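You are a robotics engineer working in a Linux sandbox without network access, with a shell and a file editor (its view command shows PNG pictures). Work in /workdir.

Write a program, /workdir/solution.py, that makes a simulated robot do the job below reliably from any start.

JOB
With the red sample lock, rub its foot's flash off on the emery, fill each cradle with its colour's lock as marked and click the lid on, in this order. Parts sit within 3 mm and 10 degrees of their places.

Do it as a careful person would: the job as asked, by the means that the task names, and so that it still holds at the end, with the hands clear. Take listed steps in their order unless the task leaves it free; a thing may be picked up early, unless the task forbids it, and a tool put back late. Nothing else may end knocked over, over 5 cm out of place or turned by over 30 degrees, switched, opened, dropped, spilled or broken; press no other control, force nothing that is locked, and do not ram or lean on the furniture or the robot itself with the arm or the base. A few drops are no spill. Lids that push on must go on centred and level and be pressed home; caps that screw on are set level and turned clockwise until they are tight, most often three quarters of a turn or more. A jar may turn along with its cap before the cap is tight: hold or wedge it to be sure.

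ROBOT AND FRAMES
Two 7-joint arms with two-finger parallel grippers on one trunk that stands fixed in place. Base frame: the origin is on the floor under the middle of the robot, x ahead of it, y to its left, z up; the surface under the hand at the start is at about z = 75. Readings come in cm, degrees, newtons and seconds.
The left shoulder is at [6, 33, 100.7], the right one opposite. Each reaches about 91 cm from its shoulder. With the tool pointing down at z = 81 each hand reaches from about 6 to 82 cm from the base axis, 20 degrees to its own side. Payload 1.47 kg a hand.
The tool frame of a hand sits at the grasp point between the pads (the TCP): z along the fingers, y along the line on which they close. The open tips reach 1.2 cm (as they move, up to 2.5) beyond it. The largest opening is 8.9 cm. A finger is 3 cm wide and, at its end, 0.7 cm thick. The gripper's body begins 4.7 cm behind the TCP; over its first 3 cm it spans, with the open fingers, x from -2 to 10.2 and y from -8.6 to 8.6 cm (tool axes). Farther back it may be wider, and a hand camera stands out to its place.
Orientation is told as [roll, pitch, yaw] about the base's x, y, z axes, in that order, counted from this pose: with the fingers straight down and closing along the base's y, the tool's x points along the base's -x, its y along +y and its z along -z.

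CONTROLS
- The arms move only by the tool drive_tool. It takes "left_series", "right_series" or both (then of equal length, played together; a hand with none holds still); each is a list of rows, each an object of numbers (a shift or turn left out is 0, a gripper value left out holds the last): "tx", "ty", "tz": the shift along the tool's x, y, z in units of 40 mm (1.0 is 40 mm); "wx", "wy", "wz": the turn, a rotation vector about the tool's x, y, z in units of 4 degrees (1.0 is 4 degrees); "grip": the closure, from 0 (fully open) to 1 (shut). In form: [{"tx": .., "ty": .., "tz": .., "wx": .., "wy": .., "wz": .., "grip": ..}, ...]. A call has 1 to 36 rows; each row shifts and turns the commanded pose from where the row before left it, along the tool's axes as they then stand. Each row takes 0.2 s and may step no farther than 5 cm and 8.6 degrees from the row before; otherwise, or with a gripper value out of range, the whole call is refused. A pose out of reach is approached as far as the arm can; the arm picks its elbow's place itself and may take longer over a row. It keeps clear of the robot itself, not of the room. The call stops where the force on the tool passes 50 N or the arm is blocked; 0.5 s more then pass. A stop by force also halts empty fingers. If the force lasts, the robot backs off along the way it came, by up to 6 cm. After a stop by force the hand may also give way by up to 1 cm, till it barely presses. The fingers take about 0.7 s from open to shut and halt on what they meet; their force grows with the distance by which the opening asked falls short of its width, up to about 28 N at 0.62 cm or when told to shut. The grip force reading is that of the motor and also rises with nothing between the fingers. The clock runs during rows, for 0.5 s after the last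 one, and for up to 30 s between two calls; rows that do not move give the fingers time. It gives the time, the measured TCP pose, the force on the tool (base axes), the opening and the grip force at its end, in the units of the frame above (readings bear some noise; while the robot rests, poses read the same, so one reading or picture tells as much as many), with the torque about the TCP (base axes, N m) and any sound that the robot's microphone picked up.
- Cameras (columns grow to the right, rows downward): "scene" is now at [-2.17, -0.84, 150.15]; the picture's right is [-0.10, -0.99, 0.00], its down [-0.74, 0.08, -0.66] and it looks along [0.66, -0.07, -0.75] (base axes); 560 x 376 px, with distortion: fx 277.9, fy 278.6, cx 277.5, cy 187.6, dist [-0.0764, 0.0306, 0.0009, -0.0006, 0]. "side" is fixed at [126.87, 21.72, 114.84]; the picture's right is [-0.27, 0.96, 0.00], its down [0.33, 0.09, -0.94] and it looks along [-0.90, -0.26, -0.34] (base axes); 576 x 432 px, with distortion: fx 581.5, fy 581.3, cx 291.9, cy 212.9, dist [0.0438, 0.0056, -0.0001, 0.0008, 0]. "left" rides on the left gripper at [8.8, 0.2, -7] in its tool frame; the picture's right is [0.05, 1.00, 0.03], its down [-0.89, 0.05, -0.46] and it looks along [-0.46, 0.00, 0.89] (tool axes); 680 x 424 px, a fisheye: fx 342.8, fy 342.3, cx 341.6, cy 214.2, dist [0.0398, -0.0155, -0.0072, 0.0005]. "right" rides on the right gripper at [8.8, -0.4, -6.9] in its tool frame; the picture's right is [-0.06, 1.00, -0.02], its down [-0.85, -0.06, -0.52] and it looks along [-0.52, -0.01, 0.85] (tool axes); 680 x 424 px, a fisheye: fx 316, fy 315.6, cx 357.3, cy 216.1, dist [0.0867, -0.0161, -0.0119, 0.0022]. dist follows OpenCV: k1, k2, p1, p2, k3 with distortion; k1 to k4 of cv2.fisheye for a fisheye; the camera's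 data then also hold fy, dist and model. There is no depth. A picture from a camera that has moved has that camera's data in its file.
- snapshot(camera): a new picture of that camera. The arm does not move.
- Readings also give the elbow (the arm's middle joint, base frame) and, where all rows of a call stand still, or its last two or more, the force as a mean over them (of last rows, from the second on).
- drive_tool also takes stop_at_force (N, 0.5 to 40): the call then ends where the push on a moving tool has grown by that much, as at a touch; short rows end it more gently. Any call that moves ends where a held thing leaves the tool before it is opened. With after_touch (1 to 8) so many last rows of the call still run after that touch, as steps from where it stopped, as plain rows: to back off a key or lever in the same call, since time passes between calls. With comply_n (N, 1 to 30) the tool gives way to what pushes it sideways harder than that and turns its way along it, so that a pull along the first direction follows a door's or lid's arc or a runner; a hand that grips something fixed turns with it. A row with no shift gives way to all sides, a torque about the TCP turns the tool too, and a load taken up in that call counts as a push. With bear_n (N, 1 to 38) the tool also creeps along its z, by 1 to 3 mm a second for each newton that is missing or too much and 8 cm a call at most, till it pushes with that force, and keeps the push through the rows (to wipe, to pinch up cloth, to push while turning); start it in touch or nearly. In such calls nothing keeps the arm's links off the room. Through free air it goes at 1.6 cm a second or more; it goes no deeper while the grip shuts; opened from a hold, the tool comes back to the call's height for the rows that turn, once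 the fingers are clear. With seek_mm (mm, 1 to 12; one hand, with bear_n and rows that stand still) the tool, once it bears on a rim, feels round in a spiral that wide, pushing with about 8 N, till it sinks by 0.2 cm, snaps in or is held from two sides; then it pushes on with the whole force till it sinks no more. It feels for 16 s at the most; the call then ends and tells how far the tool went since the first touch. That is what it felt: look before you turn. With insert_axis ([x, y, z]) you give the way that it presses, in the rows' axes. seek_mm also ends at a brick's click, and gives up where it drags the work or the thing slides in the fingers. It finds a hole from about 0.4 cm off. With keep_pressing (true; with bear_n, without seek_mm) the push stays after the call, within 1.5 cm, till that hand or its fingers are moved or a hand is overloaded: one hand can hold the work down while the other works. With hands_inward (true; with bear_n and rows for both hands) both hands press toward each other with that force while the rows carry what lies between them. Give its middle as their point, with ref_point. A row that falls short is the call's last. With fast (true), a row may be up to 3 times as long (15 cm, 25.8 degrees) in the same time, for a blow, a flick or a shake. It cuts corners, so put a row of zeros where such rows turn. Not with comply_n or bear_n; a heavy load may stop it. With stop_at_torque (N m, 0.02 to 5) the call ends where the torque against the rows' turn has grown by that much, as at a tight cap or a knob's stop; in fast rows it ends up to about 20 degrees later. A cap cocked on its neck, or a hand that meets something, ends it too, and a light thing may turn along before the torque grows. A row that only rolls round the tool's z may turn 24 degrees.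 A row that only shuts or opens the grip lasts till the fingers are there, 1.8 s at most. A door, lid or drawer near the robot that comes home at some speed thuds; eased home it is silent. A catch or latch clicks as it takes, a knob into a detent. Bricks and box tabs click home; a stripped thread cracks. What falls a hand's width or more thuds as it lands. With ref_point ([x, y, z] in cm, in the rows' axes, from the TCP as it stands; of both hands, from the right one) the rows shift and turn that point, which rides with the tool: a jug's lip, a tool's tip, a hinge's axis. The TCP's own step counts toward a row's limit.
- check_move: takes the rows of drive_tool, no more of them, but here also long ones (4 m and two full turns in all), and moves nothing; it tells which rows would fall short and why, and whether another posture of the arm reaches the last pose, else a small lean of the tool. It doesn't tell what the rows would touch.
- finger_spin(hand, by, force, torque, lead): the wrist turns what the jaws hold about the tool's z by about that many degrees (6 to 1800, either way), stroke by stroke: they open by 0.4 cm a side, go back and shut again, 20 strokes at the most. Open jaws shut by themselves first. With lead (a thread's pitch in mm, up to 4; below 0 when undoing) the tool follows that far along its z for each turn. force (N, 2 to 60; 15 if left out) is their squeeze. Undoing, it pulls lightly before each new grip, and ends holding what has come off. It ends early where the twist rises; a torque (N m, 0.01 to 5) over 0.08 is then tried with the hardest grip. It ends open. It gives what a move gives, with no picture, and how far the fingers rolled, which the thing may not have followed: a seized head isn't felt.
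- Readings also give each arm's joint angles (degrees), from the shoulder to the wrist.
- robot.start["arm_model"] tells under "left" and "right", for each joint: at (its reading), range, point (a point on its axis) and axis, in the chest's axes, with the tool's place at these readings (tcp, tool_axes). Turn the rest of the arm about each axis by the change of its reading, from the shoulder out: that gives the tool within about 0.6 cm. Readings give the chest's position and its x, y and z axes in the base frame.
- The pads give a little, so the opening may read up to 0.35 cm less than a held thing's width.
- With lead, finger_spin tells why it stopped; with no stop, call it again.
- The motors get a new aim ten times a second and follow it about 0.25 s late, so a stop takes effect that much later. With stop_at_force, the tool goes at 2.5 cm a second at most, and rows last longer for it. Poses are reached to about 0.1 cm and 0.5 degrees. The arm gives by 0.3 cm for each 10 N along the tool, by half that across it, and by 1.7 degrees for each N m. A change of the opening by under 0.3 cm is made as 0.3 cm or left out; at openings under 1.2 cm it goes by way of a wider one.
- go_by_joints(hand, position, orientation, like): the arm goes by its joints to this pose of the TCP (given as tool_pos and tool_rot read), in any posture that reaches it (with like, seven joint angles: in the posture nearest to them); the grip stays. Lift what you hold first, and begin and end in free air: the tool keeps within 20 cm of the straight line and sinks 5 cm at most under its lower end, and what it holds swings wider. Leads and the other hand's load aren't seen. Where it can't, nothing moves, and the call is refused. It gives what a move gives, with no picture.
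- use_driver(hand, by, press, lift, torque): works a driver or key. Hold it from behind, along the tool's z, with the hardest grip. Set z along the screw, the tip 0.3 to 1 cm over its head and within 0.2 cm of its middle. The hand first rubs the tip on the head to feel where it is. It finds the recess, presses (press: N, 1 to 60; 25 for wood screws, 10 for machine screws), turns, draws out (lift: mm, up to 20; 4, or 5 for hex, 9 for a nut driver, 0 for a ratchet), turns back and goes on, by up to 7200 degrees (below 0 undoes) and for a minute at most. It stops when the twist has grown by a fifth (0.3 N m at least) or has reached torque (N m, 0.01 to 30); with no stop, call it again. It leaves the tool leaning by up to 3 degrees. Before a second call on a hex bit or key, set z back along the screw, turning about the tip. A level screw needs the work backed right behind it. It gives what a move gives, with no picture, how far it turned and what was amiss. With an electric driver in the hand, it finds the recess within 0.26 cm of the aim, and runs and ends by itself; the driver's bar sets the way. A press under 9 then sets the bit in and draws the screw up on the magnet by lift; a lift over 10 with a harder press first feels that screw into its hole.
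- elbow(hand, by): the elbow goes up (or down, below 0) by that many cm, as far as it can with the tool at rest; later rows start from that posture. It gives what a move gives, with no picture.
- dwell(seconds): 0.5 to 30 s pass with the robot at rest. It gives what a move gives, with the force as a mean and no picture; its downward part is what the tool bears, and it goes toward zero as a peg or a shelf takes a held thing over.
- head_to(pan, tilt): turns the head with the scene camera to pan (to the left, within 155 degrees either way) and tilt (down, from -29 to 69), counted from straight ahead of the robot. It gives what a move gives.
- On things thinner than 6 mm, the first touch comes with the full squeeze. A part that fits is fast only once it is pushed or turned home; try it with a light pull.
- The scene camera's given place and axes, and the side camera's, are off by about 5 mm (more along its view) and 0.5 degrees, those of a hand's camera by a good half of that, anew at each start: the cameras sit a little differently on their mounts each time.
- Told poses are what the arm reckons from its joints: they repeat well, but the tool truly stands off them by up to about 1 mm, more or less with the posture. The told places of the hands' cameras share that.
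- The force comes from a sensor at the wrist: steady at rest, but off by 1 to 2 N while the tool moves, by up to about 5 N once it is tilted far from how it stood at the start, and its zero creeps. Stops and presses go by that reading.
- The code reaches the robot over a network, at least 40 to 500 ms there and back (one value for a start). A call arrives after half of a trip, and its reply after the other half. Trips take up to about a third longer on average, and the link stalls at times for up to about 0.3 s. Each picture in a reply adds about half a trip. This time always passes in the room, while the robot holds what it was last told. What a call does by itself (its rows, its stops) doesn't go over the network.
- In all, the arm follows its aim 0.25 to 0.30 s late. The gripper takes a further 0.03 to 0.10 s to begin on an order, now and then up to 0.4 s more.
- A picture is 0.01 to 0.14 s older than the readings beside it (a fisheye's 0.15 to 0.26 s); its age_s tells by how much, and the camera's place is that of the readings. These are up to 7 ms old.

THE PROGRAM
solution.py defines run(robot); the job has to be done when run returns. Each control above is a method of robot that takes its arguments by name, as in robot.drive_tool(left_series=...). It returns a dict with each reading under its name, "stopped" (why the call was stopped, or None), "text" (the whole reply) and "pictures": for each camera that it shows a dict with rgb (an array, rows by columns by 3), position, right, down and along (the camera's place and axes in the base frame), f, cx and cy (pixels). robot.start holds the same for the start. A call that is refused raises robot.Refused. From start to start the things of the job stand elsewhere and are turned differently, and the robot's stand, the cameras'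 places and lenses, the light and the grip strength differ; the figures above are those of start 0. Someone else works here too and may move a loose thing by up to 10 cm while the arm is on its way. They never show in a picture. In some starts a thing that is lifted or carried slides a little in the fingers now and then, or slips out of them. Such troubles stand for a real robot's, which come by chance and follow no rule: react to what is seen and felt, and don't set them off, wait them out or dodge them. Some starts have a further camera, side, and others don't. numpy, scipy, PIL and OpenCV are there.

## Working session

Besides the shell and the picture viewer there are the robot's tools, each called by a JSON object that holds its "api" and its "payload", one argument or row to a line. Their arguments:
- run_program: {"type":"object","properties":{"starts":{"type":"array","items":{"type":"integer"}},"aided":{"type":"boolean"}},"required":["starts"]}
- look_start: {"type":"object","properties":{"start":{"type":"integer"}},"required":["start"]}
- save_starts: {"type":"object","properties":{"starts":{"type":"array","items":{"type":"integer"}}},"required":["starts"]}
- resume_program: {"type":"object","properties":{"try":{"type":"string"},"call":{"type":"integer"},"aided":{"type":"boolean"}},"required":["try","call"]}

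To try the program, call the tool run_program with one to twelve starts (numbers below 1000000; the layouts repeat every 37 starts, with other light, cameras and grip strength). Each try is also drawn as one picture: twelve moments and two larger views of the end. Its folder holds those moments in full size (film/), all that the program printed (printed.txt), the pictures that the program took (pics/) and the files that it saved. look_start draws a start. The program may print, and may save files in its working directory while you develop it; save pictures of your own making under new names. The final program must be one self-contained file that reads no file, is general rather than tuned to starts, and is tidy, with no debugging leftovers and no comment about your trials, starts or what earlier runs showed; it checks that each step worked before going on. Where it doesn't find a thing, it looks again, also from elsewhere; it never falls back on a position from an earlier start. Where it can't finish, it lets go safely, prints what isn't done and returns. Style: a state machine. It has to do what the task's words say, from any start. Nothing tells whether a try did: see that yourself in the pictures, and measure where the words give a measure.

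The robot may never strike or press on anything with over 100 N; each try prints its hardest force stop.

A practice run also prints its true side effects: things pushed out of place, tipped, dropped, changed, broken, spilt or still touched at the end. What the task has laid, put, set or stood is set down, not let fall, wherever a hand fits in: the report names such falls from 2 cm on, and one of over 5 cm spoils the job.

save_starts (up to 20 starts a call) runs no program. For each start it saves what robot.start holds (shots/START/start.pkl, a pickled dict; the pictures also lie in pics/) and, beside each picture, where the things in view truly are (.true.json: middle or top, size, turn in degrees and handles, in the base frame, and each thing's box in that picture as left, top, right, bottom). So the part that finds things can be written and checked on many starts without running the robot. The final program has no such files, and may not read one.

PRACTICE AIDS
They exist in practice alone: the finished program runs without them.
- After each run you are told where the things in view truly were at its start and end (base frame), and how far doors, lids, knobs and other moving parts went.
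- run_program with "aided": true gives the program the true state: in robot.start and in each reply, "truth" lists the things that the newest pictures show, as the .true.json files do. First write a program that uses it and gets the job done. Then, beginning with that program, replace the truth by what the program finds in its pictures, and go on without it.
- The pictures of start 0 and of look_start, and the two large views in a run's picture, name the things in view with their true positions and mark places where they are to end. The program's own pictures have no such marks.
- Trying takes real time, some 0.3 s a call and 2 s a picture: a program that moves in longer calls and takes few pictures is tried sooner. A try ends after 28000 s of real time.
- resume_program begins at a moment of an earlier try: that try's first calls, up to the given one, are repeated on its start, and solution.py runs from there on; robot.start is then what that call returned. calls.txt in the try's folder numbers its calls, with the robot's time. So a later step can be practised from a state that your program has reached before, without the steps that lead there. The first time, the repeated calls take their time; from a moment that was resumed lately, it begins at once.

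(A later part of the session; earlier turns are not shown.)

```bash
cd /workdir && ls && wc -l src/*.py && cat mk.sh mkfinal.sh && cat src/f_job.py
```

```text
__pycache__
dev
mk.sh
mkfinal.sh
pics
runs
shots
solution.py
src
src_bak_1733
start0
tmp
  107 src/a_geo.py
  261 src/b_view.py
  142 src/c_fit.py
  177 src/d_arm.py
  251 src/e_bench.py
  533 src/f_job.py
 1471 total
#!/bin/sh
# dev build: sources + debugging hooks
(cat src/*.py; echo; echo; sed -n '/^def parse/,/^    return T/p' tmp/truth.py; cat dev/dbg.py) > solution.py
python3 -m py_compile solution.py
#!/bin/sh
# final build: sources without the logging lines
cat src/*.py | grep -v '^ *log(' > solution.py
python3 -m py_compile solution.py
# ---------------------------------------------------------------- the job

class Job(Bench):
    """The state machine. Each state is a method that returns the next state."""

    def __init__(self, robot):
        super().__init__(robot)
        self.robot = robot
        self.order = None  # the cradles' colours along the plinth's +x
        self.hues = dict(HUES)
        self.origin = None  # where the held thing was taken from
        self.rubs, self.clean_looks = 0, 0
        self.filled, self.unsteady = [], []
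        self.laid = {}  # for each thing put on the plinth: the arm, the origin, its place and the grasp
        self.step = self.prepare  # the state to go back to after a setback

    # ------------------------------------------------------------ finding things

    def calibrate(self):
        """Find how the working hand's camera sits, from its pictures of the fingers over the cloth."""
        arm, yaws, fits = self.arm, [None, 90, -90, 180, 45, -45], []
        while not arm.calibrated:
            views = [self.look_at(self.centre[None], 16, yaw=yaws.pop(0))]
            arm.open_to(8.89)
            views.append(arm.look())
            arm.open_to(NARROW)
            fits.append(fit_camera(views))
            error, support = max(fits, key=lambda fit: fit[1])
            log('calib', arm.side, *fits[-1])
            if support > 0.5 or not yaws:
                arm.camera_error, arm.calibrated = error * (support > 0.25), True

    def wide_looks(self, middle):
        """Pictures from high up: turning over one spot first, then all round it."""
        area = box((-8, 8), (-8, 8), [0]) + middle
        for yaw in (None, 90, -90, 180):
            yield self.look_at(area, 28, yaw=yaw)
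        for bearing in (90, -90, 180, 135, -135, 0, 45, -45):
            yield self.look_at(area + turn('z', bearing) @ [15, 0, 0], 35)

    def loose_locks(self, view):
        """The locks in this view that lie on the table round the plinth, or have fallen on the emery."""
        def on_emery(place):
            return 'emery' in self.places and gap_to('emery', self.places['emery'], place[:3]) == 0

        locks = [lock for lock in spot_locks(view, self.table) if not on_emery(lock[1])]
        if self.worktop is not None:
            locks += [lock for lock in spot_locks(view, self.table + SIZES['emery'][2]) if on_emery(lock[1])]
        return [(hue, place) for hue, place in locks if 0 < gap_to('plinth', self.places['plinth'], place[:3]) < 30]

    def spot(self, view, name, guess):
        """A thing's rough place in this view, or None."""
        if name == 'plinth':
            readings = [reading for reading in spot_plinth(view, self.table) if self.order in (None, reading[1])]
            return readings[0][0] if readings else None
        if name in HUES:
            loose = [colour for colour in HUES if colour not in self.filled]
            alike = [place for hue, place in self.loose_locks(view) if abs(wrap(hue - self.hues[name])) < 25
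                     and name == min(loose, key=lambda colour: abs(wrap(hue - self.hues[colour])))]
            return min(alike, key=lambda place: np.linalg.norm(place[:3] - guess), default=None)
        place, score = spot_block(view, self.table, name, self.places['plinth'])
        log('block', name, place, score)
        return place if score > 0.6 else None

    def shape_of(self, name):
        if name == 'plinth':
            return plinth_shape(self.order, self.filled)
        if name in HUES:
            return lock_shape(MIXES[name])
        return lid_shape() if name == 'lid' else emery_shape()

    def refine(self, view, name, rough):
        """A thing's exact place in a close view, or None if its outline isn't there."""
        if name in HUES:
            place, support = fit_lock(view, name, rough)
            log('lock', name, place, support, necking(view, place))
            return place if support > 0.36 and 0.09 < necking(view, place) < 0.45 else None
        if self.order is None:
            return rough
        place, support = fit_shape(view, self.shape_of(name), rough, (14, 8, 5, 3, 2), name == 'plinth')
        log('fit', name, place, support)
        return place if support > 0.35 else None

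    def locate(self, name):
        """Find a thing anew from close by, looking round from farther off while it isn't there."""
        guess = self.places.get(name, self.places.get('plinth', self.centre))[:3]
        wide, yaws = self.wide_looks(guess), itertools.cycle((None, None, 90, -90, 180, 45, -135))
        before = self.places.get(name)
        for _ in range(20):
            if before is None:
                view = next(wide, None)
                if view is None:
                    break
            else:
                points = footprint(name, before, 5)
                points += np.sign(points - before[:3]) * 0.8 + UP * SIZES[name][2] / 2
                distance = {'lid': 23, 'emery': 23, 'plinth': 12 if self.order else 20}.get(name, 12)
                view = self.look_at(points, distance, yaw=next(yaws))
            found = self.spot(view, name, guess)
            settled = found is not None and before is not None and np.linalg.norm((found - before)[:2]) < 2.5
            if settled:
                found = self.refine(view, name, found)
            before = found
            if found is not None:
                self.places[name] = found
                if settled:
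                    return view
            elif name != 'plinth':  # the other things are sought round its last known place
                self.places.pop(name, None)
        raise Setback(f'the {name} is not to be seen')

    def read_plinth(self):
        """Read the cradles' colours and the marked side, and take the table's height from the plinth."""
        view = self.locate('plinth')
        (other, _), (place, order) = sorted(spot_plinth(view, self.table), key=lambda row: lettering(view, row[0]))[-2:]
        marked = lettering(view, place) > 2 * lettering(view, other)
        log('letters', lettering(view, place), lettering(view, other), order)
        place, support = fit_shape(view, plinth_shape(order, []), place, (14, 8, 5, 3, 2), True)
        if not marked or support < 0.4:
            self.look_at(place[None, :3], 20, yaw=heading(self.arm.axes[:, 1]))
            raise Setback("the plinth's marks can't be read")
        self.places['plinth'], self.order, self.table = place, order, place[2]

    def find_locks(self):
        """Look round until five locks are seen, and tell their colours from each other."""
        seen = []
        for view in self.wide_looks((self.centre + self.places['plinth'][:3]) / 2):
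            seen += [(hue, place) for hue, place in self.loose_locks(view)
                     if all(np.linalg.norm((place - other)[:2]) > 1.5 for _, other in seen)]
            for name in {'emery', 'lid'} - set(self.places):
                found = self.spot(view, name, None)
                if found is not None:
                    self.places[name] = found
            misses = wrap(np.subtract.outer(list(HUES.values()), [hue for hue, _ in seen]))
            colours, matches = linear_sum_assignment(misses ** 2)
            if (np.abs(misses[colours, matches]) < (16, 16, 20, 35, 35)[:len(colours)]).sum() == len(HUES):
                for colour, match in zip(HUES, matches):
                    self.hues[colour], self.places[colour] = seen[match]
                log('hues', list(self.hues.values()), len(seen))
                return
        raise Setback('not all locks are to be seen')

    # ------------------------------------------------------------ handling

    def refit(self, view, name):
        """In a view from just over a thing, make sure that it is still there and refine its place."""
        before = self.places[name]
        place, support = fit_shape(view, self.shape_of(name), before, free_height=name == 'plinth')
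        log('second', name, place - before, support)
        if support < 0.3 or np.linalg.norm((place - before)[:3]) > 0.8:
            raise Setback(f'the {name} is no longer where it was')
        self.places[name] = place
        return place

    def take(self, name, goal_costs):
        """Take a thing so that it can be brought to its goal, shifting it first if need be."""
        for _ in range(3):
            self.locate(name)
            arm, grasp, stopover = self.route(name, goal_costs)
            log('route', name, arm.side, grasp, stopover)
            offset, axes, _ = (column[grasp] for column in grasps_for(name))
            self.use(arm)
            self.calibrate()
            self.hover(name, self.places[name], offset, axes)
            self.origin = self.refit(arm.look(), name)
            self.grip(name, self.origin, offset, axes)
            arm.rise(HOVER)
            self.check_hold()
            if stopover is None:
                return grasp
            self.set_down(stopover)
        raise Setback(f'no good grasp of the {name}')

    def leave_on_plinth(self):
        self.laid[self.held[0]] = self.arm, self.origin, self.held_place(), *self.held[1:]
        self.let_go()

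    def take_back(self, name):
        """Grip a thing that does not sit right as it was left, so that it can be put on anew."""
        arm, self.origin, place, *grasp = self.laid[name]
        self.use(arm)
        self.hover(name, place, *grasp)
        if name in HUES:  # so narrow, the fingertips land on the cradle's walls
            place = self.cradle(name) + [0, 0, 0.35, 0]
            arm.open_to(1.35)
        self.grip(name, place, *grasp)
        self.filled = [colour for colour in self.filled if colour != name]
        raise Setback(f'the {name} did not sit right')

    def rub_pose(self, arm):
        """The best pose with the red lock's foot on the emery, the stroke that fits there, and the cost."""
        offset, axes, _ = (column[0] for column in grasps_for('red'))
        foot = axes.T @ ([LOCK_DRUMS[0][0], 0, LOCK_RADIUS] - offset)
        emery = self.places['emery']
        spots = box(np.linspace(-4.2, 4.2, 5), np.linspace(-1.7, 1.7, 3), range(0, 360, 8))
        axes = turn('z', spots[:, 2:]) @ downward(0, RUB_TILT)
        spots[:, 2] = SIZES['emery'][2] + 0.1
        ways = np.abs(axes[..., 1] @ turn('z', emery[3]))[:, :2] + 1e-6
        leeway = np.array(SIZES['emery'][:2]) / 2 - 0.8 - np.abs(spots[:, :2])
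        strokes = np.minimum((leeway / ways).min(1), STROKE)
        positions = to_world(emery, spots) - axes @ foot
        costs = self.rate(arm, positions, axes, 1.05, 0.2, ('red',))[0]
        costs += (STROKE - strokes) + np.linalg.norm(spots[:, :2], axis=1) / 6
        aside = axes[..., 1] * strokes[:, None]
        for shift in (aside, -aside, UP * 2 - axes[..., 2] * 7):
            costs[~arm.chain.inverse(positions + shift, axes)[1]] = np.inf
        best = costs.argmin()
        return positions[best], axes[best], strokes[best], costs[best]

    def strokes(self, length, brisk):
        """Rows to and fro along the tool's y. The hand keeps its bearing to the shoulder, so that
        the wrist stays quiet and the push even."""
        arm = self.arm
        outward = (arm.position - arm.chain.shoulder) * [1, 1, 0]
        swing = math.degrees(np.cross(outward, arm.axes[:, 1])[2] / (outward @ outward))
        count = (2 if length > 1.4 else 1) * (1 if brisk else 2)
        step = np.r_[0, 1, 0, arm.axes[2] * swing] * length / count
        return [row_of(step * way) for way in np.repeat((1, -1, -1, 1), count)] * (8 // count)

    def in_cradle(self, colour, view):
        """Whether a lock lies in its cradle; where this view leaves doubt, as seen from right over it."""
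        depth, ahead = find_neck(view, self.cradle(colour))
        log('seated', colour, depth, ahead)
        if depth > 0.2 and abs(ahead) < 0.22:
            return True
        for yaw in (None, *(self.cradle(colour)[3] + np.array([90, -90, 180]))):
            view = self.look_at(footprint(colour, self.cradle(colour)), 12, yaw=yaw)
            self.refit(view, 'plinth')
            depth, ahead = find_neck(view, self.cradle(colour))
            log('seated2', colour, depth, ahead)
            if depth > 0.12 and abs(ahead) < 0.22:
                return True
            if depth > 0.25:  # it rests on the cradle's end wall
                self.take_back(colour)
        return False

    def lid_slide(self, view):
        """How far the held lid has slid along and down in the fingers."""
        expected = self.held_place()
        for sunk in np.arange(0, 1.85, 0.1):
            place, support = fit_shape(view, lid_shape(), expected - [0, 0, sunk, 0], (14, 6, 3, 2))
            if support > 0.33:
                log('inhand', to_local(expected, place[:3]), place[3] - expected[3], support)
                slide = to_local(expected, place[:3]) * [1, 0, 1]
                return slide * (np.abs(slide) > [0.2, 0, 0])
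        raise Setback('the lid has turned in the fingers')

    def feel(self, point, yaw):
        """Touch down on a point with the shut fingertips; gives how high over it they met something."""
        arm = self.arm
        options = list(itertools.product(range(0, 360, 30), (0, 15, -15, 30, 45)))
        axes = np.array([downward(yaw + swing, tilt) for swing, tilt in options])
        positions = np.array([point - each @ [-1.5 * np.sign(tilt), 0, tip_length(0)]
                              for each, (_, tilt) in zip(axes, options)])
        costs, joints = self.rate(arm, positions + UP, axes, 0, 1.5)
        costs += [abs(wrap(swing, 180)) / 30 + abs(tilt) / 20 for swing, tilt in options]
        best = (costs + np.abs(joints - arm.joints).max(1)).argmin()
        if costs[best] == np.inf:
            raise Setback('no pose to touch down from')
        arm.open_to(0)
        self.travel(positions[best] + UP * 2, axes[best])
        arm.touch(2.9)
        return arm.position[2] - positions[best][2]

    def pat(self, place, aside=0.0):
        """Touch the back of the lock at this place, rolling it by moving the fingertips aside."""
        arm = self.arm
        height = self.feel(to_world(place, [-0.3, -aside / 2, 2 * LOCK_RADIUS]), place[3])
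        log('pat', aside, height, wrap(heading(arm.axes[:, 1]) - place[3] - 90, 180), arm.axes[2, 0])
        if abs(height) > 0.35:
            raise Setback('a lock does not lie in its cradle')
        if aside:
            arm.bear([{}] * 5 + arm.rows([(arm.position + turn('z', place[3])[:, 1] * aside, arm.axes)], 0.05), 2.5)
        arm.move(arm.position + UP * 0.6, step=0.06)

    # ------------------------------------------------------------ states

    def prepare(self):
        for arm in self.arms.values():
            self.park(arm)
        return self.survey

    def survey(self):
        self.use(self.arms['left' if self.centre[1] > -25 else 'right'])
        self.calibrate()
        self.read_plinth()
        self.find_locks()
        for name in ('lid', 'emery'):
            if name not in self.places:
                self.locate(name)
        self.worktop = np.vstack([footprint(name, place) for name, place in self.places.items()])
        for place in self.free_places('red')[:1]:
            self.table += self.feel(place[:3], 0)
            log('table', self.table, self.table - place[2])
            self.arm.rise(HOVER)
        for place in self.places.values():
            place[2] = self.table
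        return self.rub

    def rub(self):
        self.locate('emery')
        only_first = np.r_[-9, np.full(len(grasps_for('red')[2]) - 1, np.inf)]
        plans = {arm: self.rub_pose(arm) for arm in self.arms.values()}
        self.take('red', lambda arm: only_first + plans[arm][3])
        arm = self.arm
        position, axes, stroke, _ = plans[arm]
        self.travel(position + UP * 2 - axes[:, 2] * 7, axes)
        self.refit(arm.look(), 'emery')
        arm.move(position + UP * 3, axes)
        self.check_hold()
        log('rubq', np.degrees(arm.joints), self.room(arm, arm.joints[None], arm.width).min(), stroke, to_local(self.places['emery'], position))
        log('shift', held_shift(arm.last_view, *self.held))
        arm.approach(position + UP * 0.8, axes)
        if not arm.touch(1.4, 2):
            raise Setback('the emery is not under the lock')
        log('rubtouch', arm.position - position)
        contact, brisk = arm.position[2], False
        for batch in range(12):
            arm.bear(self.strokes(stroke, brisk), RUB_FORCE)
            log('rub', arm.position[2] - contact, arm.force)
            self.check_hold()
            sunk = contact - arm.position[2]
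            if sunk > 0.45:  # the lock has crept back; the fingers would rub next
                break
            brisk = batch >= 2 and sunk < 0.22  # brisk strokes settle a foot that doesn't lie flat yet
        arm.rise(3)
        self.rubs += 1
        self.set_down(self.origin)
        return self.inspect

    def inspect(self):
        """Look at the foot. A last trace of flash is hard to see, so a clean foot gets one more rub."""
        self.locate('red')
        place = self.places['red']
        view = self.look_at(footprint('red', place) + UP * LOCK_RADIUS, 12, turn('z', place[3]) @ [0.77, 0, -0.64])
        place, _ = fit_shape(view, self.shape_of('red'), place)
        log('flash', flash_left(view, place), _, to_local(place, view.origin))
        self.clean_looks = self.clean_looks + 1 if flash_left(view, place) < 0.08 else 0
        if self.clean_looks == 2:
            return self.review
        if self.rubs < 10:
            return self.rub
        print("The red lock's foot still shows a pale spot after long rubbing.")
        return self.review

    def review(self):
        """Find the plinth anew, and see which locks do lie in their cradles."""
        view = self.locate('plinth')
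        for colour in self.filled:
            if not self.in_cradle(colour, view):
                self.filled.remove(colour)
                raise Setback(f'the {colour} lock is not in its cradle')
        if len(self.filled) < len(HUES):
            return self.fill
        return self.steady if self.unsteady else self.cover

    def cradle(self, colour):
        plinth, place = self.places['plinth'], seat(self.order.index(colour))
        return np.r_[to_world(plinth, place[:3]), plinth[3] + place[3]]

    def fill(self):
        colour = min(sorted(set(HUES) - set(self.filled)), key=lambda each: np.linalg.norm(
            self.places.get(each, self.centre)[:3] - self.arm.chain.shoulder))
        _, axes, costs = grasps_for(colour)
        unfit = np.where((np.abs(axes[:, 2, 1]) > 0.01) | (np.arange(len(costs)) == 0), np.inf, 0)
        self.take(colour, lambda arm: self.grasp_costs(arm, colour, self.cradle(colour), 'plinth') + unfit)
        _, offset, axes = self.held
        goal = self.cradle(colour)
        self.carry(np.r_[to_world(goal, [-1.5 * np.sign(axes[0, 0]), 0, 0]), goal[3]], HOVER - SEAT)
        self.refit(self.arm.look(), 'plinth')
        shift = held_shift(self.arm.last_view, colour, offset, axes)
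        log('shift1', shift)
        if abs(shift) > 0.45:
            raise Setback(f'the {colour} lock has slid in the fingers')
        self.held = colour, offset - [shift, 0, 0], axes
        goal = self.cradle(colour)
        height = self.lower(goal, 1.2)
        self.arm.settle(*pose_at(goal + [0, 0, height + 0.1, 0], *self.held[1:]))
        log('placed', colour, height)
        log('look', self.arm.look().width)
        self.leave_on_plinth()
        self.filled.append(colour)
        self.unsteady = list(self.order)
        return self.review

    def steady(self):
        """Roll each lock back until its slot is on top, and bring it to rest with a light touch."""
        while self.unsteady:
            colour = self.unsteady.pop()
            for tolerance in (0.14, 0.18, 0.22, 0.22):
                self.refit(self.look_at(footprint(colour, self.cradle(colour)), 12), 'plinth')
                offset = slot_offset(self.arm.last_view, self.cradle(colour))
                log('slot', colour, offset)
                if abs(offset) < tolerance:
                    break
                self.pat(self.cradle(colour), -offset)
            self.pat(self.cradle(colour))
        return self.review

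    def cover(self):
        def goals():
            return [self.places['plinth'] + [0, 0, LID_HOME, flip] for flip in (0, 180)]

        def costs(arm):
            return np.array([self.grasp_costs(arm, 'lid', goal, 'plinth') for goal in goals()])

        index = self.take('lid', lambda arm: costs(arm).min(0))
        arm, (_, offset, axes) = self.arm, self.held
        goal = goals()[costs(arm)[:, index].argmin()]
        self.carry(goal, HOVER + SAG - LID_HOME)
        self.held = 'lid', offset - self.lid_slide(arm.look()), axes
        arm.sounds.clear()
        height = self.lower(goal, 1.8)
        log('lid', height)
        if height > 0.9:
            raise Setback('something is under the lid')
        if height > 0.3:  # it rides on the plinth's rim
            arm.bear([{}] * 4, 4, seek_mm=3)
            log('seek', to_local(goal, self.held_place()[:3]))
        self.leave_on_plinth()
        return self.press

    def press(self):
        """Press the lid home once it lies low and level; else it is lifted off for another try."""
        arm, _, place, *_ = self.laid['lid']
        top = np.r_[place[:2], self.places['plinth'][2] + LID_HOME + SIZES['lid'][2], place[3]]
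        for x in (0, -5, 5):
            height = self.feel(to_world(top, [x, 0, 0]), top[3])
            log('lidtop', height)
            if abs(height - 0.05) > 0.23 + 0.08 * self.setbacks:
                break
            for force in (10, 16, 24, 31, 38):
                arm.bear([{}] * 8, force, comply_n=2)  # a sideways push would jolt the plinth
                log('press', force, arm.sounds, arm.force)
                if 'snap' in arm.sounds:
                    arm.rise(HOVER)
                    return self.finish
            arm.rise(2)
        arm.rise(HOVER)
        self.step = self.cover
        self.take_back('lid')

    def recover(self):
        """Get the hand free and see anew how things stand, then take up the step that failed."""
        if self.arm:
            if self.held and self.held[0] == 'lid' and not self.holding():
                self.step = self.salvage
            self.arm.rise(max(self.table + 7 - self.arm.position[2], 1))
            self.free_hand()
            if 'lid' in self.places and self.step != self.salvage:
                self.locate('lid')
        return self.review if self.step in (self.fill, self.steady, self.cover) else self.step

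    def salvage(self):
        """Find the lid after a fall; if it lies on the plinth, lift it off and put it on the table."""
        plinth = self.places['plinth']
        views = itertools.islice(self.wide_looks(self.places.get('lid', plinth)[:3]), 4)
        place, score = max((spot_block(view, self.table + height, 'lid', plinth)
                            for view in views for height in (0, 1.3)), key=lambda find: find[1])
        log('fallen', place, score)
        if score < 0.5:
            raise Setback('the fallen lid is not to be seen')
        place[2] = self.table
        self.places['lid'] = place
        height, lean = resting_pose(place, plinth)
        log('fallen', height, Rotation.from_matrix(lean).as_rotvec(degrees=True))
        if height > 0.1:
            offsets, axes, costs = grasps_for('lid')
            offsets += UP * 0.8  # the fingertips stay over the locks
            leaning = offsets @ lean.T + UP * height, lean @ axes
            costs += self.rate(self.arm, *pose_at(place, *leaning), WIDE, 0.5, ('lid',))[0]
            if self.origin is not None:
                costs += self.grasp_costs(self.arm, 'lid', self.origin)
            best = costs.argmin()
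            if costs[best] == np.inf:
                raise Setback('no way to lift the lid off the plinth')
            self.hover('lid', place, leaning[0][best], leaning[1][best])
            self.grip('lid', place, leaning[0][best], leaning[1][best])
            self.held = 'lid', offsets[best], axes[best]
            self.arm.rise(HOVER)
            self.check_hold()
            self.free_hand()
        return self.review

    def free_hand(self):
        """Put the held thing back where it came from or, if that has failed, on a free spot."""
        if self.holding():
            name, *grasp = self.held
            places = self.free_places(name) if self.origin is None else [self.origin]
            self.origin = None
            if not places:
                raise Setback(f'no room for the {name}')
            poses = map(np.array, zip(*(pose_at(place, *grasp) for place in places)))
            self.set_down(places[self.rate(self.arm, *poses, self.arm.width, 0.5)[0].argmin()])
        elif self.held:
            self.places[self.held[0]] = np.r_[self.held_place()[:2], self.table, self.held_place()[3]]
            self.held = None
        self.arm.open_to(NARROW)

    def give_up(self):
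        undone = [] if self.clean_looks else ["rubbing the red lock's flash off"]
        undone += [f'filling the {colour} cradle' for colour in HUES if colour not in self.filled]
        print('Not done:', ', '.join(undone + ['clicking the lid on']))
        return self.finish

    def finish(self):
        if self.holding():
            self.arm.touch(self.held_place()[2] - self.table + 0.3)
            self.let_go()
        if self.arm:
            self.park(self.arm)

    def run(self):
        state, patience = self.prepare, 25
        while state:
            if state != self.recover:
                self.step = state
            try:
                following = state()
                if state not in (self.recover, self.review, self.cover):
                    self.setbacks = 0
                state = following
            except (Setback, self.robot.Refused) as trouble:
                print(f'{state.__name__}: {trouble}')
                log('SETBACK', state.__name__, trouble)
                self.setbacks, patience = self.setbacks + 1, patience - 1
                if state == self.finish:
                    return
                state = self.recover if self.setbacks < 6 and patience > 0 else self.give_up


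def run(robot):
    Job(robot).run()
```

```bash
cd /workdir && cat src/d_arm.py
```

```text
# ---------------------------------------------------------------- arms

class Setback(Exception):
    """A step did not work; the state machine decides what to do about it."""


def row_of(step):
    """A row for drive_tool from a shift (cm) and a turn (degrees) in the tool's axes."""
    return dict(zip(('tx', 'ty', 'tz', 'wx', 'wy', 'wz'), (step / 4).tolist()))


class Chain:
    """An arm's kinematics, for many postures at once (joint angles in radians)."""

    def __init__(self, start, side):
        model, chest = start['arm_model'][side], np.array(start['chest axes']).T
        self.at = np.radians(model['at'])
        self.low, self.high = np.radians(np.array(model['range']) + [14, -14]).T
        self.low[3] = math.radians(46)  # keeps the elbow short of straight
        self.points = np.array(model['point']) @ chest.T + start['chest position']
        self.axes = np.array(model['axis']) @ chest.T
        self.tcp = chest @ model['tcp'] + start['chest position']
        self.tool = Rotation.from_matrix(chest @ np.array(model['tool_axes']).T).as_matrix()
        self.shoulder = self.points[0]

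    def forward(self, joints):
        """The TCP, the tool's axes, and each joint's point and axis."""
        spin, shift, points, axes = np.eye(3)[None], np.zeros((len(joints), 3)), [], []
        for point, axis, angle in zip(self.points, self.axes, (joints - self.at).T):
            points.append(spin @ point + shift)
            spin = spin @ Rotation.from_rotvec(np.outer(angle, axis)).as_matrix()
            axes.append(spin @ axis)
            shift = points[-1] - spin @ point
        return spin @ self.tcp + shift, spin @ self.tool, np.stack(points, 1), np.stack(axes, 1)

    def inverse(self, positions, orientations):
        """Elbow-up postures for these poses, and which of them reach well within the joints' ranges."""
        joints = np.tile(np.radians([0, 20, 0, 90, 0, 70, 0]), (len(positions), 1))
        offsets = positions - self.shoulder
        joints[:, 0] = np.arctan2(offsets[:, 1], offsets[:, 0]) * np.sign(self.axes[0, 2])
        moving = [0, 1, 3, 4, 5, 6]
        for count in range(24):
            tcp, tool, points, axes = self.forward(joints)
            if count == 0:
                rest = tool.transpose(0, 2, 1) @ orientations
                roll = np.arctan2(rest[:, 1, 0] - rest[:, 0, 1], rest[:, 0, 0] + rest[:, 1, 1])
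                joints[:, 6] = roll * np.sign(self.axes[6] @ self.tool[:, 2])
                continue
            miss = np.c_[(positions - tcp) / 30,
                         Rotation.from_matrix(orientations @ tool.transpose(0, 2, 1)).as_rotvec()]
            rates = np.concatenate([np.cross(axes, tcp[:, None] - points) / 30, axes], 2)[:, moving]
            step = np.linalg.solve(rates @ rates.transpose(0, 2, 1) + 2e-3 * np.eye(6), rates @ miss[..., None])[..., 0]
            joints[:, moving] += step * np.minimum(1, 0.4 / (np.abs(step).max(1, keepdims=True) + 1e-9))
            joints[:, :6] = np.clip(joints[:, :6], self.low[:6], self.high[:6])
            joints[:, 6] = wrap(joints[:, 6], 2 * np.pi)
        return joints, (np.linalg.norm(miss, axis=1) < 2e-3) & (np.abs(joints[:, 6]) < self.high[6])

    def balls(self, joints, width):
        """Middles and radii of balls that stand for the arm; the first six are the fingertips."""
        half = width / 2
        hand = np.r_[fingertips(width), box((-1.5, 1.5), (-half - 1.5, half + 1.5), [-1]),
                     box((-2, 2), (-half - 4.2, half + 4.2), [-4.7]),
                     box((-3.7, 3.7), (-6, 0, 6), [-8.5]), box((7.5, 10.5), (-2.5, 2.5), [-6]),
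                     box([12], (-2.5, 2.5), [-10]), box([-6], (-2, 0, 2), (-8.5, -10.5, -12.5))]
        wrist = box([0], [0], (-15, -19, -23, -27))
        tcp, tool, points, _ = self.forward(joints)
        middles = np.concatenate([np.r_[hand, wrist] @ tool.transpose(0, 2, 1) + tcp[:, None],
                                  np.linspace(points[:, 5], points[:, 3], 4, axis=1)], 1)
        return middles, np.r_[np.zeros(len(hand)), np.full(4, 4.6), np.full(4, 6.5)]


class Arm:
    """One arm's readings and plain moves. `readings` is shared by both arms."""

    def __init__(self, robot, side, readings):
        self.robot, self.side, self.readings = robot, side, readings
        self.chain = Chain(robot.start, side)
        self.camera_error, self.calibrated = np.zeros(6), False
        self.sounds = []
        self.last_view = self._view(robot.start['pictures'][side])

    @property
    def position(self):
        return np.array(self.readings[self.side + '_tool_pos'], float)

    @property
    def axes(self):
        return turn('xyz', self.readings[self.side + '_tool_rot']) @ TOOL_DOWN

    @property
    def joints(self):
        return np.radians(self.readings[self.side + '_joint angles'])

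    @property
    def width(self):
        return self.readings[self.side + '_width']

    @property
    def force(self):
        return np.array(self.readings[self.side + '_wrist_force'], float)

    def drive(self, rows, **options):
        for first in range(0, len(rows), 36):
            reply = self.robot.drive_tool(**{self.side + '_series': rows[first:first + 36]}, **options)
            self.readings.update(reply)
            self.sounds += [reply['heard']] if reply.get('heard') else []
            if reply['stopped']:
                break
        return reply

    def rows(self, poses, step):
        """Rows that lead from the present pose through these poses."""
        rows, here, axes = [], self.position, self.axes
        for position, orientation in poses:
            spin = Rotation.from_matrix(axes.T @ orientation).as_rotvec()
            count = math.ceil(max(np.linalg.norm(position - here) / step, angle_between(axes, orientation) / 8, 1))
            for _ in range(count):
                rows.append(row_of(np.r_[axes.T @ (position - here), np.degrees(spin)] / count))
                axes = axes @ Rotation.from_rotvec(spin / count).as_matrix()
            here = position
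        return rows

    def is_at(self, position, axes, cm, degrees):
        return np.linalg.norm(self.position - position) < cm and angle_between(self.axes, axes) < degrees

    def follow(self, poses, step=3.5):
        reply = self.drive(self.rows(poses, step))
        if reply['stopped'] or not self.is_at(*poses[-1], 1.0, 4):
            raise Setback(f"the {self.side} hand fell short: {reply['stopped']}")

    def move(self, position, axes=None, step=2.0):
        self.follow([(position, self.axes if axes is None else axes)], step)

    def rise(self, height):
        self.drive(self.rows([(self.position + UP * height, self.axes)], 1.5))

    def settle(self, position, axes):
        """Go to a pose nearby as exactly as the arm can."""
        for _ in range(3):
            if not self.is_at(position, axes, 0.04, 0.2):
                self.move(position, axes)

    def approach(self, position, axes):
        """Come straight down to a pose, stopping at anything in the way."""
        self.settle(np.r_[position[:2], self.position[2]], axes)
        if self.drive(self.rows([(position, axes)], 0.4), stop_at_force=5)['stopped']:
            raise Setback('something is in the way')
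        self.settle(position, axes)

    def touch(self, depth, force=2.5):
        """Sink by up to `depth`; tells whether something was met."""
        return bool(self.drive(self.rows([(self.position - UP * depth, self.axes)], 0.07),
                               stop_at_force=force)['stopped'])

    def bear(self, rows, force, **options):
        """Play rows while pushing straight down."""
        return self.drive(rows, bear_n=force, insert_axis=(self.axes.T @ -UP).tolist(), **options)

    def open_to(self, width):
        if abs(self.width - width) > 0.15:
            self.drive([{'grip': 1 - width / 8.89}])

    def jump(self, position, axes):
        """Go by the joints, high over the table, into the elbow-up posture."""
        joints, _ = self.chain.inverse(position[None], axes[None])
        angles = Rotation.from_matrix(axes @ TOOL_DOWN).as_euler('xyz', degrees=True)
        self.readings.update(self.robot.go_by_joints(hand=self.side, position=position.tolist(),
                                                     orientation=angles.tolist(), like=np.degrees(joints[0]).tolist()))

    def _view(self, picture):
        return View(picture, self.position, self.axes, self.width).corrected(self.camera_error)

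    def look(self):
        self.last_view = self._view(self.robot.snapshot(camera=self.side)['pictures'][self.side])
        return self.last_view
```

```bash
cd /workdir && cat src/a_geo.py src/e_bench.py
```

```text
"""Rub the flash off the red lock, fill the plinth's cradles and click the lid on.

Lengths are in cm and angles in degrees. A thing's "place" is (x, y, z, yaw): the middle of its
underside and the way its long axis points (a lock's: toward its button).
"""
import copy
import itertools
import math

import cv2
import numpy as np
from scipy import linalg, ndimage
from scipy.optimize import linear_sum_assignment, linprog
from scipy.spatial import ConvexHull
from scipy.spatial.transform import Rotation

UP = np.array([0.0, 0.0, 1.0])
TOOL_DOWN = np.diag([-1.0, 1.0, -1.0])
ROUGH_TABLE = 75.0

# Each colour's usual hue, and the mix of R, G and B in which it stands out from a pale ground.
HUES = {'red': 0, 'orange': 23, 'yellow': 52, 'green': 136, 'purple': 256}
MIXES = {'red': (1, -.6, -.4), 'orange': (1, 0, -1), 'yellow': (.5, .5, -1),
         'green': (-.8, 1, -.2), 'purple': (.1, -1, .9)}
DARK = (-.4, -.4, -.4)

SIZES = {'plinth': (16.0, 5.4, 2.6), 'lid': (16.0, 5.4, 2.7), 'emery': (12.0, 7.0, 1.4),
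         **{colour: (2.3, 1.05, 1.05) for colour in HUES}}
LOCK_RADIUS = 0.525
LOCK_DRUMS = ((-1.15, 0.47, LOCK_RADIUS), (0.47, 0.93, 0.39), (0.93, 1.15, 0.49))  # from, to, radius
CRADLE_PITCH, CRADLE_Y = 2.8, 0.6
DECK, SEAT, CRADLE_TOP = 0.92, 1.45, 1.9  # heights over the table
LID_HOME = 0.3  # the height of the lid's rim on the plinth

NARROW, WIDE = 1.9, 7.4  # openings for a lock and for the lid
HOVER = 4.0
SAG = 1.0  # room for the lid to slide down in the fingers
RUB_TILT, RUB_FORCE, STROKE = 73, 6, 2.2


# ---------------------------------------------------------------- geometry

def turn(axis, degrees):
    return Rotation.from_euler(axis, degrees, degrees=True).as_matrix()


def downward(yaw, tilt=0.0):
    """Tool axes with the fingers down; a positive tilt raises the camera's side."""
    return turn('z', yaw) @ TOOL_DOWN @ turn('y', tilt)


def angle_between(axes, other):
    return math.degrees(Rotation.from_matrix(axes.T @ other).magnitude())


def wrap(degrees, period=360):
    return (degrees + period / 2) % period - period / 2


def heading(vector):
    return math.degrees(math.atan2(vector[1], vector[0]))


def to_world(place, points):
    return np.asarray(points, float) @ turn('z', place[3]).T + place[:3]


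def to_local(place, points):
    return (np.asarray(points, float) - place[:3]) @ turn('z', place[3])


def box(xs, ys, zs):
    return np.array(list(itertools.product(xs, ys, zs)), float)


def tip_length(width):
    """How far the fingertips reach beyond the TCP at this opening."""
    return math.sqrt(5.5 ** 2 - (width / 2 - 0.9) ** 2) - 3.004


def fingertips(width):
    return box((-1.5, 0, 1.5), (-width / 2 - 0.7, width / 2 + 0.7), [tip_length(width)])


def footprint(name, place, count=2):
    """A grid of points over the ground that a thing stands on."""
    shares = np.linspace(-0.5, 0.5, count)
    return to_world(place, box(shares, shares, [0]) * SIZES[name])


def gap_to(name, place, points):
    """Level distance of points from a thing's footprint."""
    beyond = np.abs(to_local(place, points)[..., :2]) - np.array(SIZES[name][:2]) / 2
    return np.linalg.norm(np.maximum(beyond, 0), axis=-1)


def resting_pose(lid, plinth):
    """How high the middle of a lid's rim is, and how it leans, where it lies on table and plinth."""
    rim = footprint('lid', np.zeros(4), 21)
    rim = rim[(np.abs(rim[:, :2]) > np.array(SIZES['lid'][:2]) / 2 - 0.01).any(1)]
    points = to_world(lid, rim)
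    on_locks = (np.abs(to_local(plinth, points)[:, :2] - [0, CRADLE_Y]) < [2.25 * CRADLE_PITCH, 1.4]).all(1)
    ground = np.where(on_locks, SEAT + 2 * LOCK_RADIUS, DECK * (gap_to('plinth', plinth, points) == 0))
    *slope, height = linprog(UP, A_ub=-(rim + UP), b_ub=-ground, bounds=(None, None)).x
    return height, turn('xy', np.degrees(np.arcsin([slope[1], -slope[0]])))


# ---------------------------------------------------------------- grasps
# A grasp is the tool's position and axes in the frame of the thing, and a cost.

def leaning_grasp(flip, tilt, corner_x, corner_z, width, cost, roll=0):
    """A grasp across the thing, given by where the fingertips' lowest corners are."""
    axes = downward(flip, tilt)
    offset = [corner_x, 0, corner_z] - axes @ [1.5 if tilt < 0 else -1.5, 0, tip_length(width)]
    pivot = UP * LOCK_RADIUS
    return turn('x', roll) @ (offset - pivot + UP * abs(roll) * 0.03) + pivot, turn('x', roll) @ axes, cost


def grasps_for(name):
    """A thing's grasps; the first one of a lock leaves its foot standing out, for rubbing."""
    if name == 'lid':
        grasps, width, depth, floor = [], SIZES['lid'][1], 1.6, 0.4
        variants = [(middle, 0, abs(middle) * 0.6) for middle in (0, -2, 2, -4, 4)]
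    else:
        width, depth, floor = 2 * LOCK_RADIUS, 0.5, 0.0
        grasps = [leaning_grasp(180, -6, 2.38, floor, width, 9.0)]
        variants = [(-0.25, 0, 0.0), (-0.25, -7, 4.0), (-0.25, 7, 4.0)]
    for flip, tilt, (middle, roll, cost) in itertools.product((0, 180), (0, 12, -12, 22, -22, 32, 42, 52), variants):
        slope = math.tan(math.radians(abs(tilt))) + 1e-9
        corner = (min(depth / slope, 3) - depth * slope) / 2 * (-1 if (tilt < 0) != (flip > 0) else 1)
        grasps.append(leaning_grasp(flip, tilt, middle + corner, floor, width, cost + (tilt / 25) ** 2, roll))
    return tuple(np.array(column) for column in zip(*grasps))


def pose_at(place, offsets, axes):
    return to_world(place, offsets), turn('z', place[3]) @ axes


# ---------------------------------------------------------------- the bench

class Bench:
    """What is known of the things on the table, and how the working arm moves among them."""

    def __init__(self, robot):
        readings = dict(robot.start)
        self.arms = {side: Arm(robot, side, readings) for side in ('left', 'right')}
        self.arm = None
        self.table = ROUGH_TABLE
        self.places = {}  # of the things that lie or stand free on the table
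        self.held = None  # the held thing's name, and the tool's position and axes in its frame
        self.worktop = None  # points that are known to be on the table
        self.setbacks = 0  # since the last step that was done
        head = robot.start['pictures']['scene']
        gaze = np.array(head['along'])
        self.centre = head['position'] + gaze * (self.table - head['position'][2]) / gaze[2]

    def room(self, arm, joints, width, ignore=()):
        """For each posture, how far each of the arm's balls is over whatever is under it."""
        middles, radii = arm.chain.balls(joints, width)
        ground = np.full(middles.shape[:2], self.table)
        for name, place in self.places.items():
            if name not in ignore:
                over = gap_to(name, place, middles) < 0.7 * radii + 1.2
                ground[over] = np.maximum(ground[over], place[2] + SIZES[name][2])
        return middles[..., 2] - radii - ground

    def rate(self, arm, positions, axes, width, margin, ignore=()):
        """The costs of poses: infinite where out of reach or too near something, and higher where
        the arm is cramped or comes low beyond the job's things, among whatever else stands there."""
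        joints, reached = arm.chain.inverse(positions, axes)
        known = [footprint(name, place) for name, place in self.places.items()]
        known += [self.centre] + [each.chain.shoulder for each in self.arms.values()]
        walls = ConvexHull(np.vstack(known)[:, :2]).equations
        middles, radii = arm.chain.balls(joints, width)
        beyond = (middles[..., :2] @ walls[:, :2].T + walls[:, 2]).max(2) + radii
        costs = np.maximum(beyond - 0.6 * (middles[..., 2] - self.table), 0).max(1) / 4
        slack = np.degrees(np.minimum(joints - arm.chain.low, arm.chain.high - joints))
        costs += np.maximum(1 - slack / 15, 0).sum(1)
        fits = self.room(arm, joints, width, ignore)[:, 6:].min(1) > margin
        return np.where(reached & fits, costs, np.inf), joints

    def travel(self, position, axes):
        """Go to a pose the way the joints would, but high enough to clear things and with a load kept low."""
        arm = self.arm
        goal = arm.chain.inverse(position[None], axes[None])[0][0]
        path = np.linspace(arm.joints, goal, math.ceil(np.degrees(np.abs(goal - arm.joints)).max() / 5) + 2)
        tcp, tool, _, _ = arm.chain.forward(path)
        tcp += np.linspace(arm.position - tcp[0], position - tcp[-1], len(path))
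        lowest = fingertips(arm.width)
        if self.held:
            name, offset, grasp = self.held
            lowest = np.r_[lowest, (footprint(name, np.zeros(4)) - offset - UP * SAG * (name == 'lid')) @ grasp]
            level = Rotation.from_rotvec(np.cross(tool @ grasp[2], UP)).as_matrix() @ tool
            joints, reached = arm.chain.inverse(tcp, level)
            if name == 'lid' and reached.all():
                path, tool = joints, level
        gaps = np.minimum(self.room(arm, path, arm.width).min(1) - 1,
                          (tool[:, 2] @ lowest.T).min(1) + tcp[:, 2] - self.table - HOVER)
        arm.follow([*zip(tcp - np.outer(gaps.clip(None, 5 if self.held else 0), UP), tool), (position, axes)])
        if not self.held and abs(arm.joints[2]) > 0.25 and \
                self.room(arm, np.linspace(arm.joints, goal, 9), arm.width).min() > 1.2:
            arm.jump(position, axes)

    def perch(self):
        """The pose, high over the work, by which the working arm comes and goes."""
        shoulder = self.arm.chain.shoulder
        bearing = heading(self.centre - shoulder)
        reach = np.clip(np.linalg.norm((self.centre - shoulder)[:2]), 42, 58)
        return to_world(np.r_[shoulder[:2], ROUGH_TABLE + 32, bearing], [reach, 0, 0]), downward(bearing + 180)

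    def park(self, arm):
        outward = np.sign(arm.chain.shoulder[1])
        if arm is self.arm:
            self.travel(*self.perch())
        else:
            arm.move(np.maximum(arm.position, [-np.inf, -np.inf, ROUGH_TABLE + 32]))
        arm.jump(np.array([30, 45 * outward, ROUGH_TABLE + 32]), downward(110 * outward))
        self.arm = None

    def use(self, arm):
        """Make this the working arm; the other one waits out of its way."""
        if self.arm is not arm:
            if self.arm:
                self.park(self.arm)
            self.arm = arm
            arm.open_to(NARROW)
            arm.jump(*self.perch())

    def look_at(self, points, distance, sight=-UP, yaw=None):
        """Take a picture of these points from a good pose, looking along `sight` if the arm can."""
        arm, target = self.arm, points.mean(0)
        arm.open_to(NARROW)
        last, camera = arm.last_view, arm.last_view.from_tool()
        yaws, tilts, ups, rights = np.transpose(list(itertools.product(
            range(-180, 180, 15), (-20, 0, 20), (22, 12, 2), (-25, 0, 25))))
        axes = turn('z', yaws[:, None]) @ TOOL_DOWN @ turn('y', tilts[:, None])
        sights = (axes @ camera.axes @ turn('xy', np.c_[ups, rights]))[..., 2]
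        over_tips = (axes @ (camera.origin - box((-1.5, 1.5), [0], [2.5])).T)[:, 2].max(1)
        distances = np.maximum(distance, (self.table + HOVER + over_tips - target[2]) / -sights[:, 2])
        positions = target - sights * distances[:, None] - axes @ camera.origin
        shown = last.shows(last.project((points - positions[:, None]) @ axes @ last.tool_axes.T + last.tool_pos))
        costs, joints = self.rate(arm, positions, axes, arm.width, 1.5)
        costs += np.degrees(np.arccos(np.clip(sights @ sight, -1, 1))) / 10 + distances / 3 + np.abs(rights) / 50
        costs += 25 * (1 - shown.mean(1))
        costs += np.abs(joints - arm.joints).max(1) / 2 if yaw is None else np.abs(wrap(yaws - yaw)) / 15
        best = costs.argmin()
        if costs[best] == np.inf:
            raise Setback('no pose gives a view')
        self.travel(positions[best], axes[best])
        return arm.look()

    def grasp_costs(self, arm, name, place, on=None):
        """The cost of each of a thing's grasps, were it at this place (and on that other thing)."""
        offsets, axes, _ = grasps_for(name)
        width = WIDE if name == 'lid' else NARROW
        positions, axes = pose_at(place, offsets, axes)
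        costs, joints = self.rate(arm, positions, axes, width, 0.5, (name,))
        costs[~arm.chain.inverse(positions + UP * HOVER, axes)[1]] = np.inf
        tips = arm.chain.balls(joints, width)[0][:, :6]
        for other, there in self.places.items():
            if other not in (name, on):
                costs += 25 * np.maximum(0.4 - gap_to(other, there, tips).min(1), 0)
        return costs

    def free_places(self, name):
        """Places on the worktop to set a thing down on, as handy as may be for either arm or both."""
        worktop = self.worktop
        walls = ConvexHull(worktop[:, :2]).equations
        spots = box(*[np.arange(worktop[:, k].min(), worktop[:, k].max()) for k in (0, 1)], [self.table])
        free = (spots[:, :2] @ walls[:, :2].T + walls[:, 2]).max(1) < -SIZES[name][1]
        for other, place in self.places.items():
            if other != name:
                free &= gap_to(other, place, spots) > SIZES[name][0] / 2 + 2.5
        if not free.any():
            return []
        left, right = (np.linalg.norm(spots[free] - arm.chain.shoulder, axis=1) for arm in self.arms.values())
        picks = {np.abs(reach - 55).argmin() for reach in (left, right, np.maximum(left, right))}
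        return [np.r_[spots[free][pick], yaw] for pick in picks for yaw in range(0, 360, 30)]

    def route(self, name, goal_costs):
        """The arm and grasp with which to take a thing, and the place where it has to be set down
        and taken anew (None if one grasp serves both ends). `goal_costs` rates an arm's grasps at the goal."""
        arms, own = list(self.arms.values()), grasps_for(name)[2]
        own = own + np.random.default_rng(self.setbacks).random(len(own)) * self.setbacks  # another way each time
        here = np.array([self.grasp_costs(arm, name, self.places[name]) + own + 1.5 * (arm is not self.arm)
                         for arm in arms])
        goal = np.array([goal_costs(arm) for arm in arms])
        options = [(here + goal, None)]
        if (here + goal).min() > here.min() + (goal + own).min() + 4:
            for place in self.free_places(name):
                between = np.array([self.grasp_costs(arm, name, place) for arm in arms])
                options.append((here + between + (between + goal + own).min() + 4, place))
        costs, place = min(options, key=lambda option: option[0].min())
        if costs.min() == np.inf:
            raise Setback(f'no way to carry the {name}')
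        side, grasp = np.unravel_index(costs.argmin(), costs.shape)
        return arms[side], grasp, place

    def carry(self, place, height):
        """Bring the held thing over a place."""
        position, axes = pose_at(place, *self.held[1:])
        self.travel(position + UP * height, axes)
        self.check_hold()

    def holding(self):
        return self.held and -0.35 < self.arm.width - 1.03 * SIZES[self.held[0]][1] < 0.1

    def check_hold(self):
        if not self.holding():
            raise Setback(f'the {self.held[0]} is not in the hand')

    def held_place(self):
        _, offset, grasp = self.held
        axes = self.arm.axes @ grasp.T
        return np.r_[self.arm.position - axes @ offset, heading(axes[:, 0])]

    def hover(self, name, place, offset, axes):
        self.arm.open_to(WIDE if name == 'lid' else NARROW)
        self.travel(*pose_at(place, offset + UP * HOVER, axes))

    def grip(self, name, place, offset, axes):
        """From the hover, come down round a thing and shut the fingers on it."""
        arm = self.arm
        if name == 'lid':
            arm.approach(*pose_at(place, offset, axes))
        else:
            arm.approach(*pose_at(place, offset + UP * 0.4, axes))
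            arm.touch(0.8)
            log('ground', arm.position[2] - place[2] - offset[2])
            if arm.position[2] - place[2] - offset[2] > 0.3:
                raise Setback(f'the fingers do not get down beside the {name}')
        arm.drive([{'grip': 1.0}])
        self.held = name, offset + [to_local(place, arm.position)[0] - offset[0], 0, 0], axes
        if not self.holding():
            self.let_go()
            raise Setback(f'the fingers did not shut on the {name}')
        self.places.pop(name, None)

    def lower(self, place, gap):
        """Lower the held thing from `gap` over a place until it touches; gives how high over it that was."""
        position, axes = pose_at(place, *self.held[1:])
        self.arm.approach(position + UP * gap, axes)
        self.arm.touch(gap + 0.4)
        self.check_hold()
        return self.arm.position[2] - position[2]

    def let_go(self):
        self.arm.open_to(WIDE if self.held[0] == 'lid' else NARROW - 0.2)
        self.held = None
        self.arm.rise(HOVER)

    def set_down(self, place):
        self.carry(place, HOVER)
        self.lower(place, SIZES[self.held[0]][2])
        self.places[self.held[0]] = place
        self.let_go()
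```

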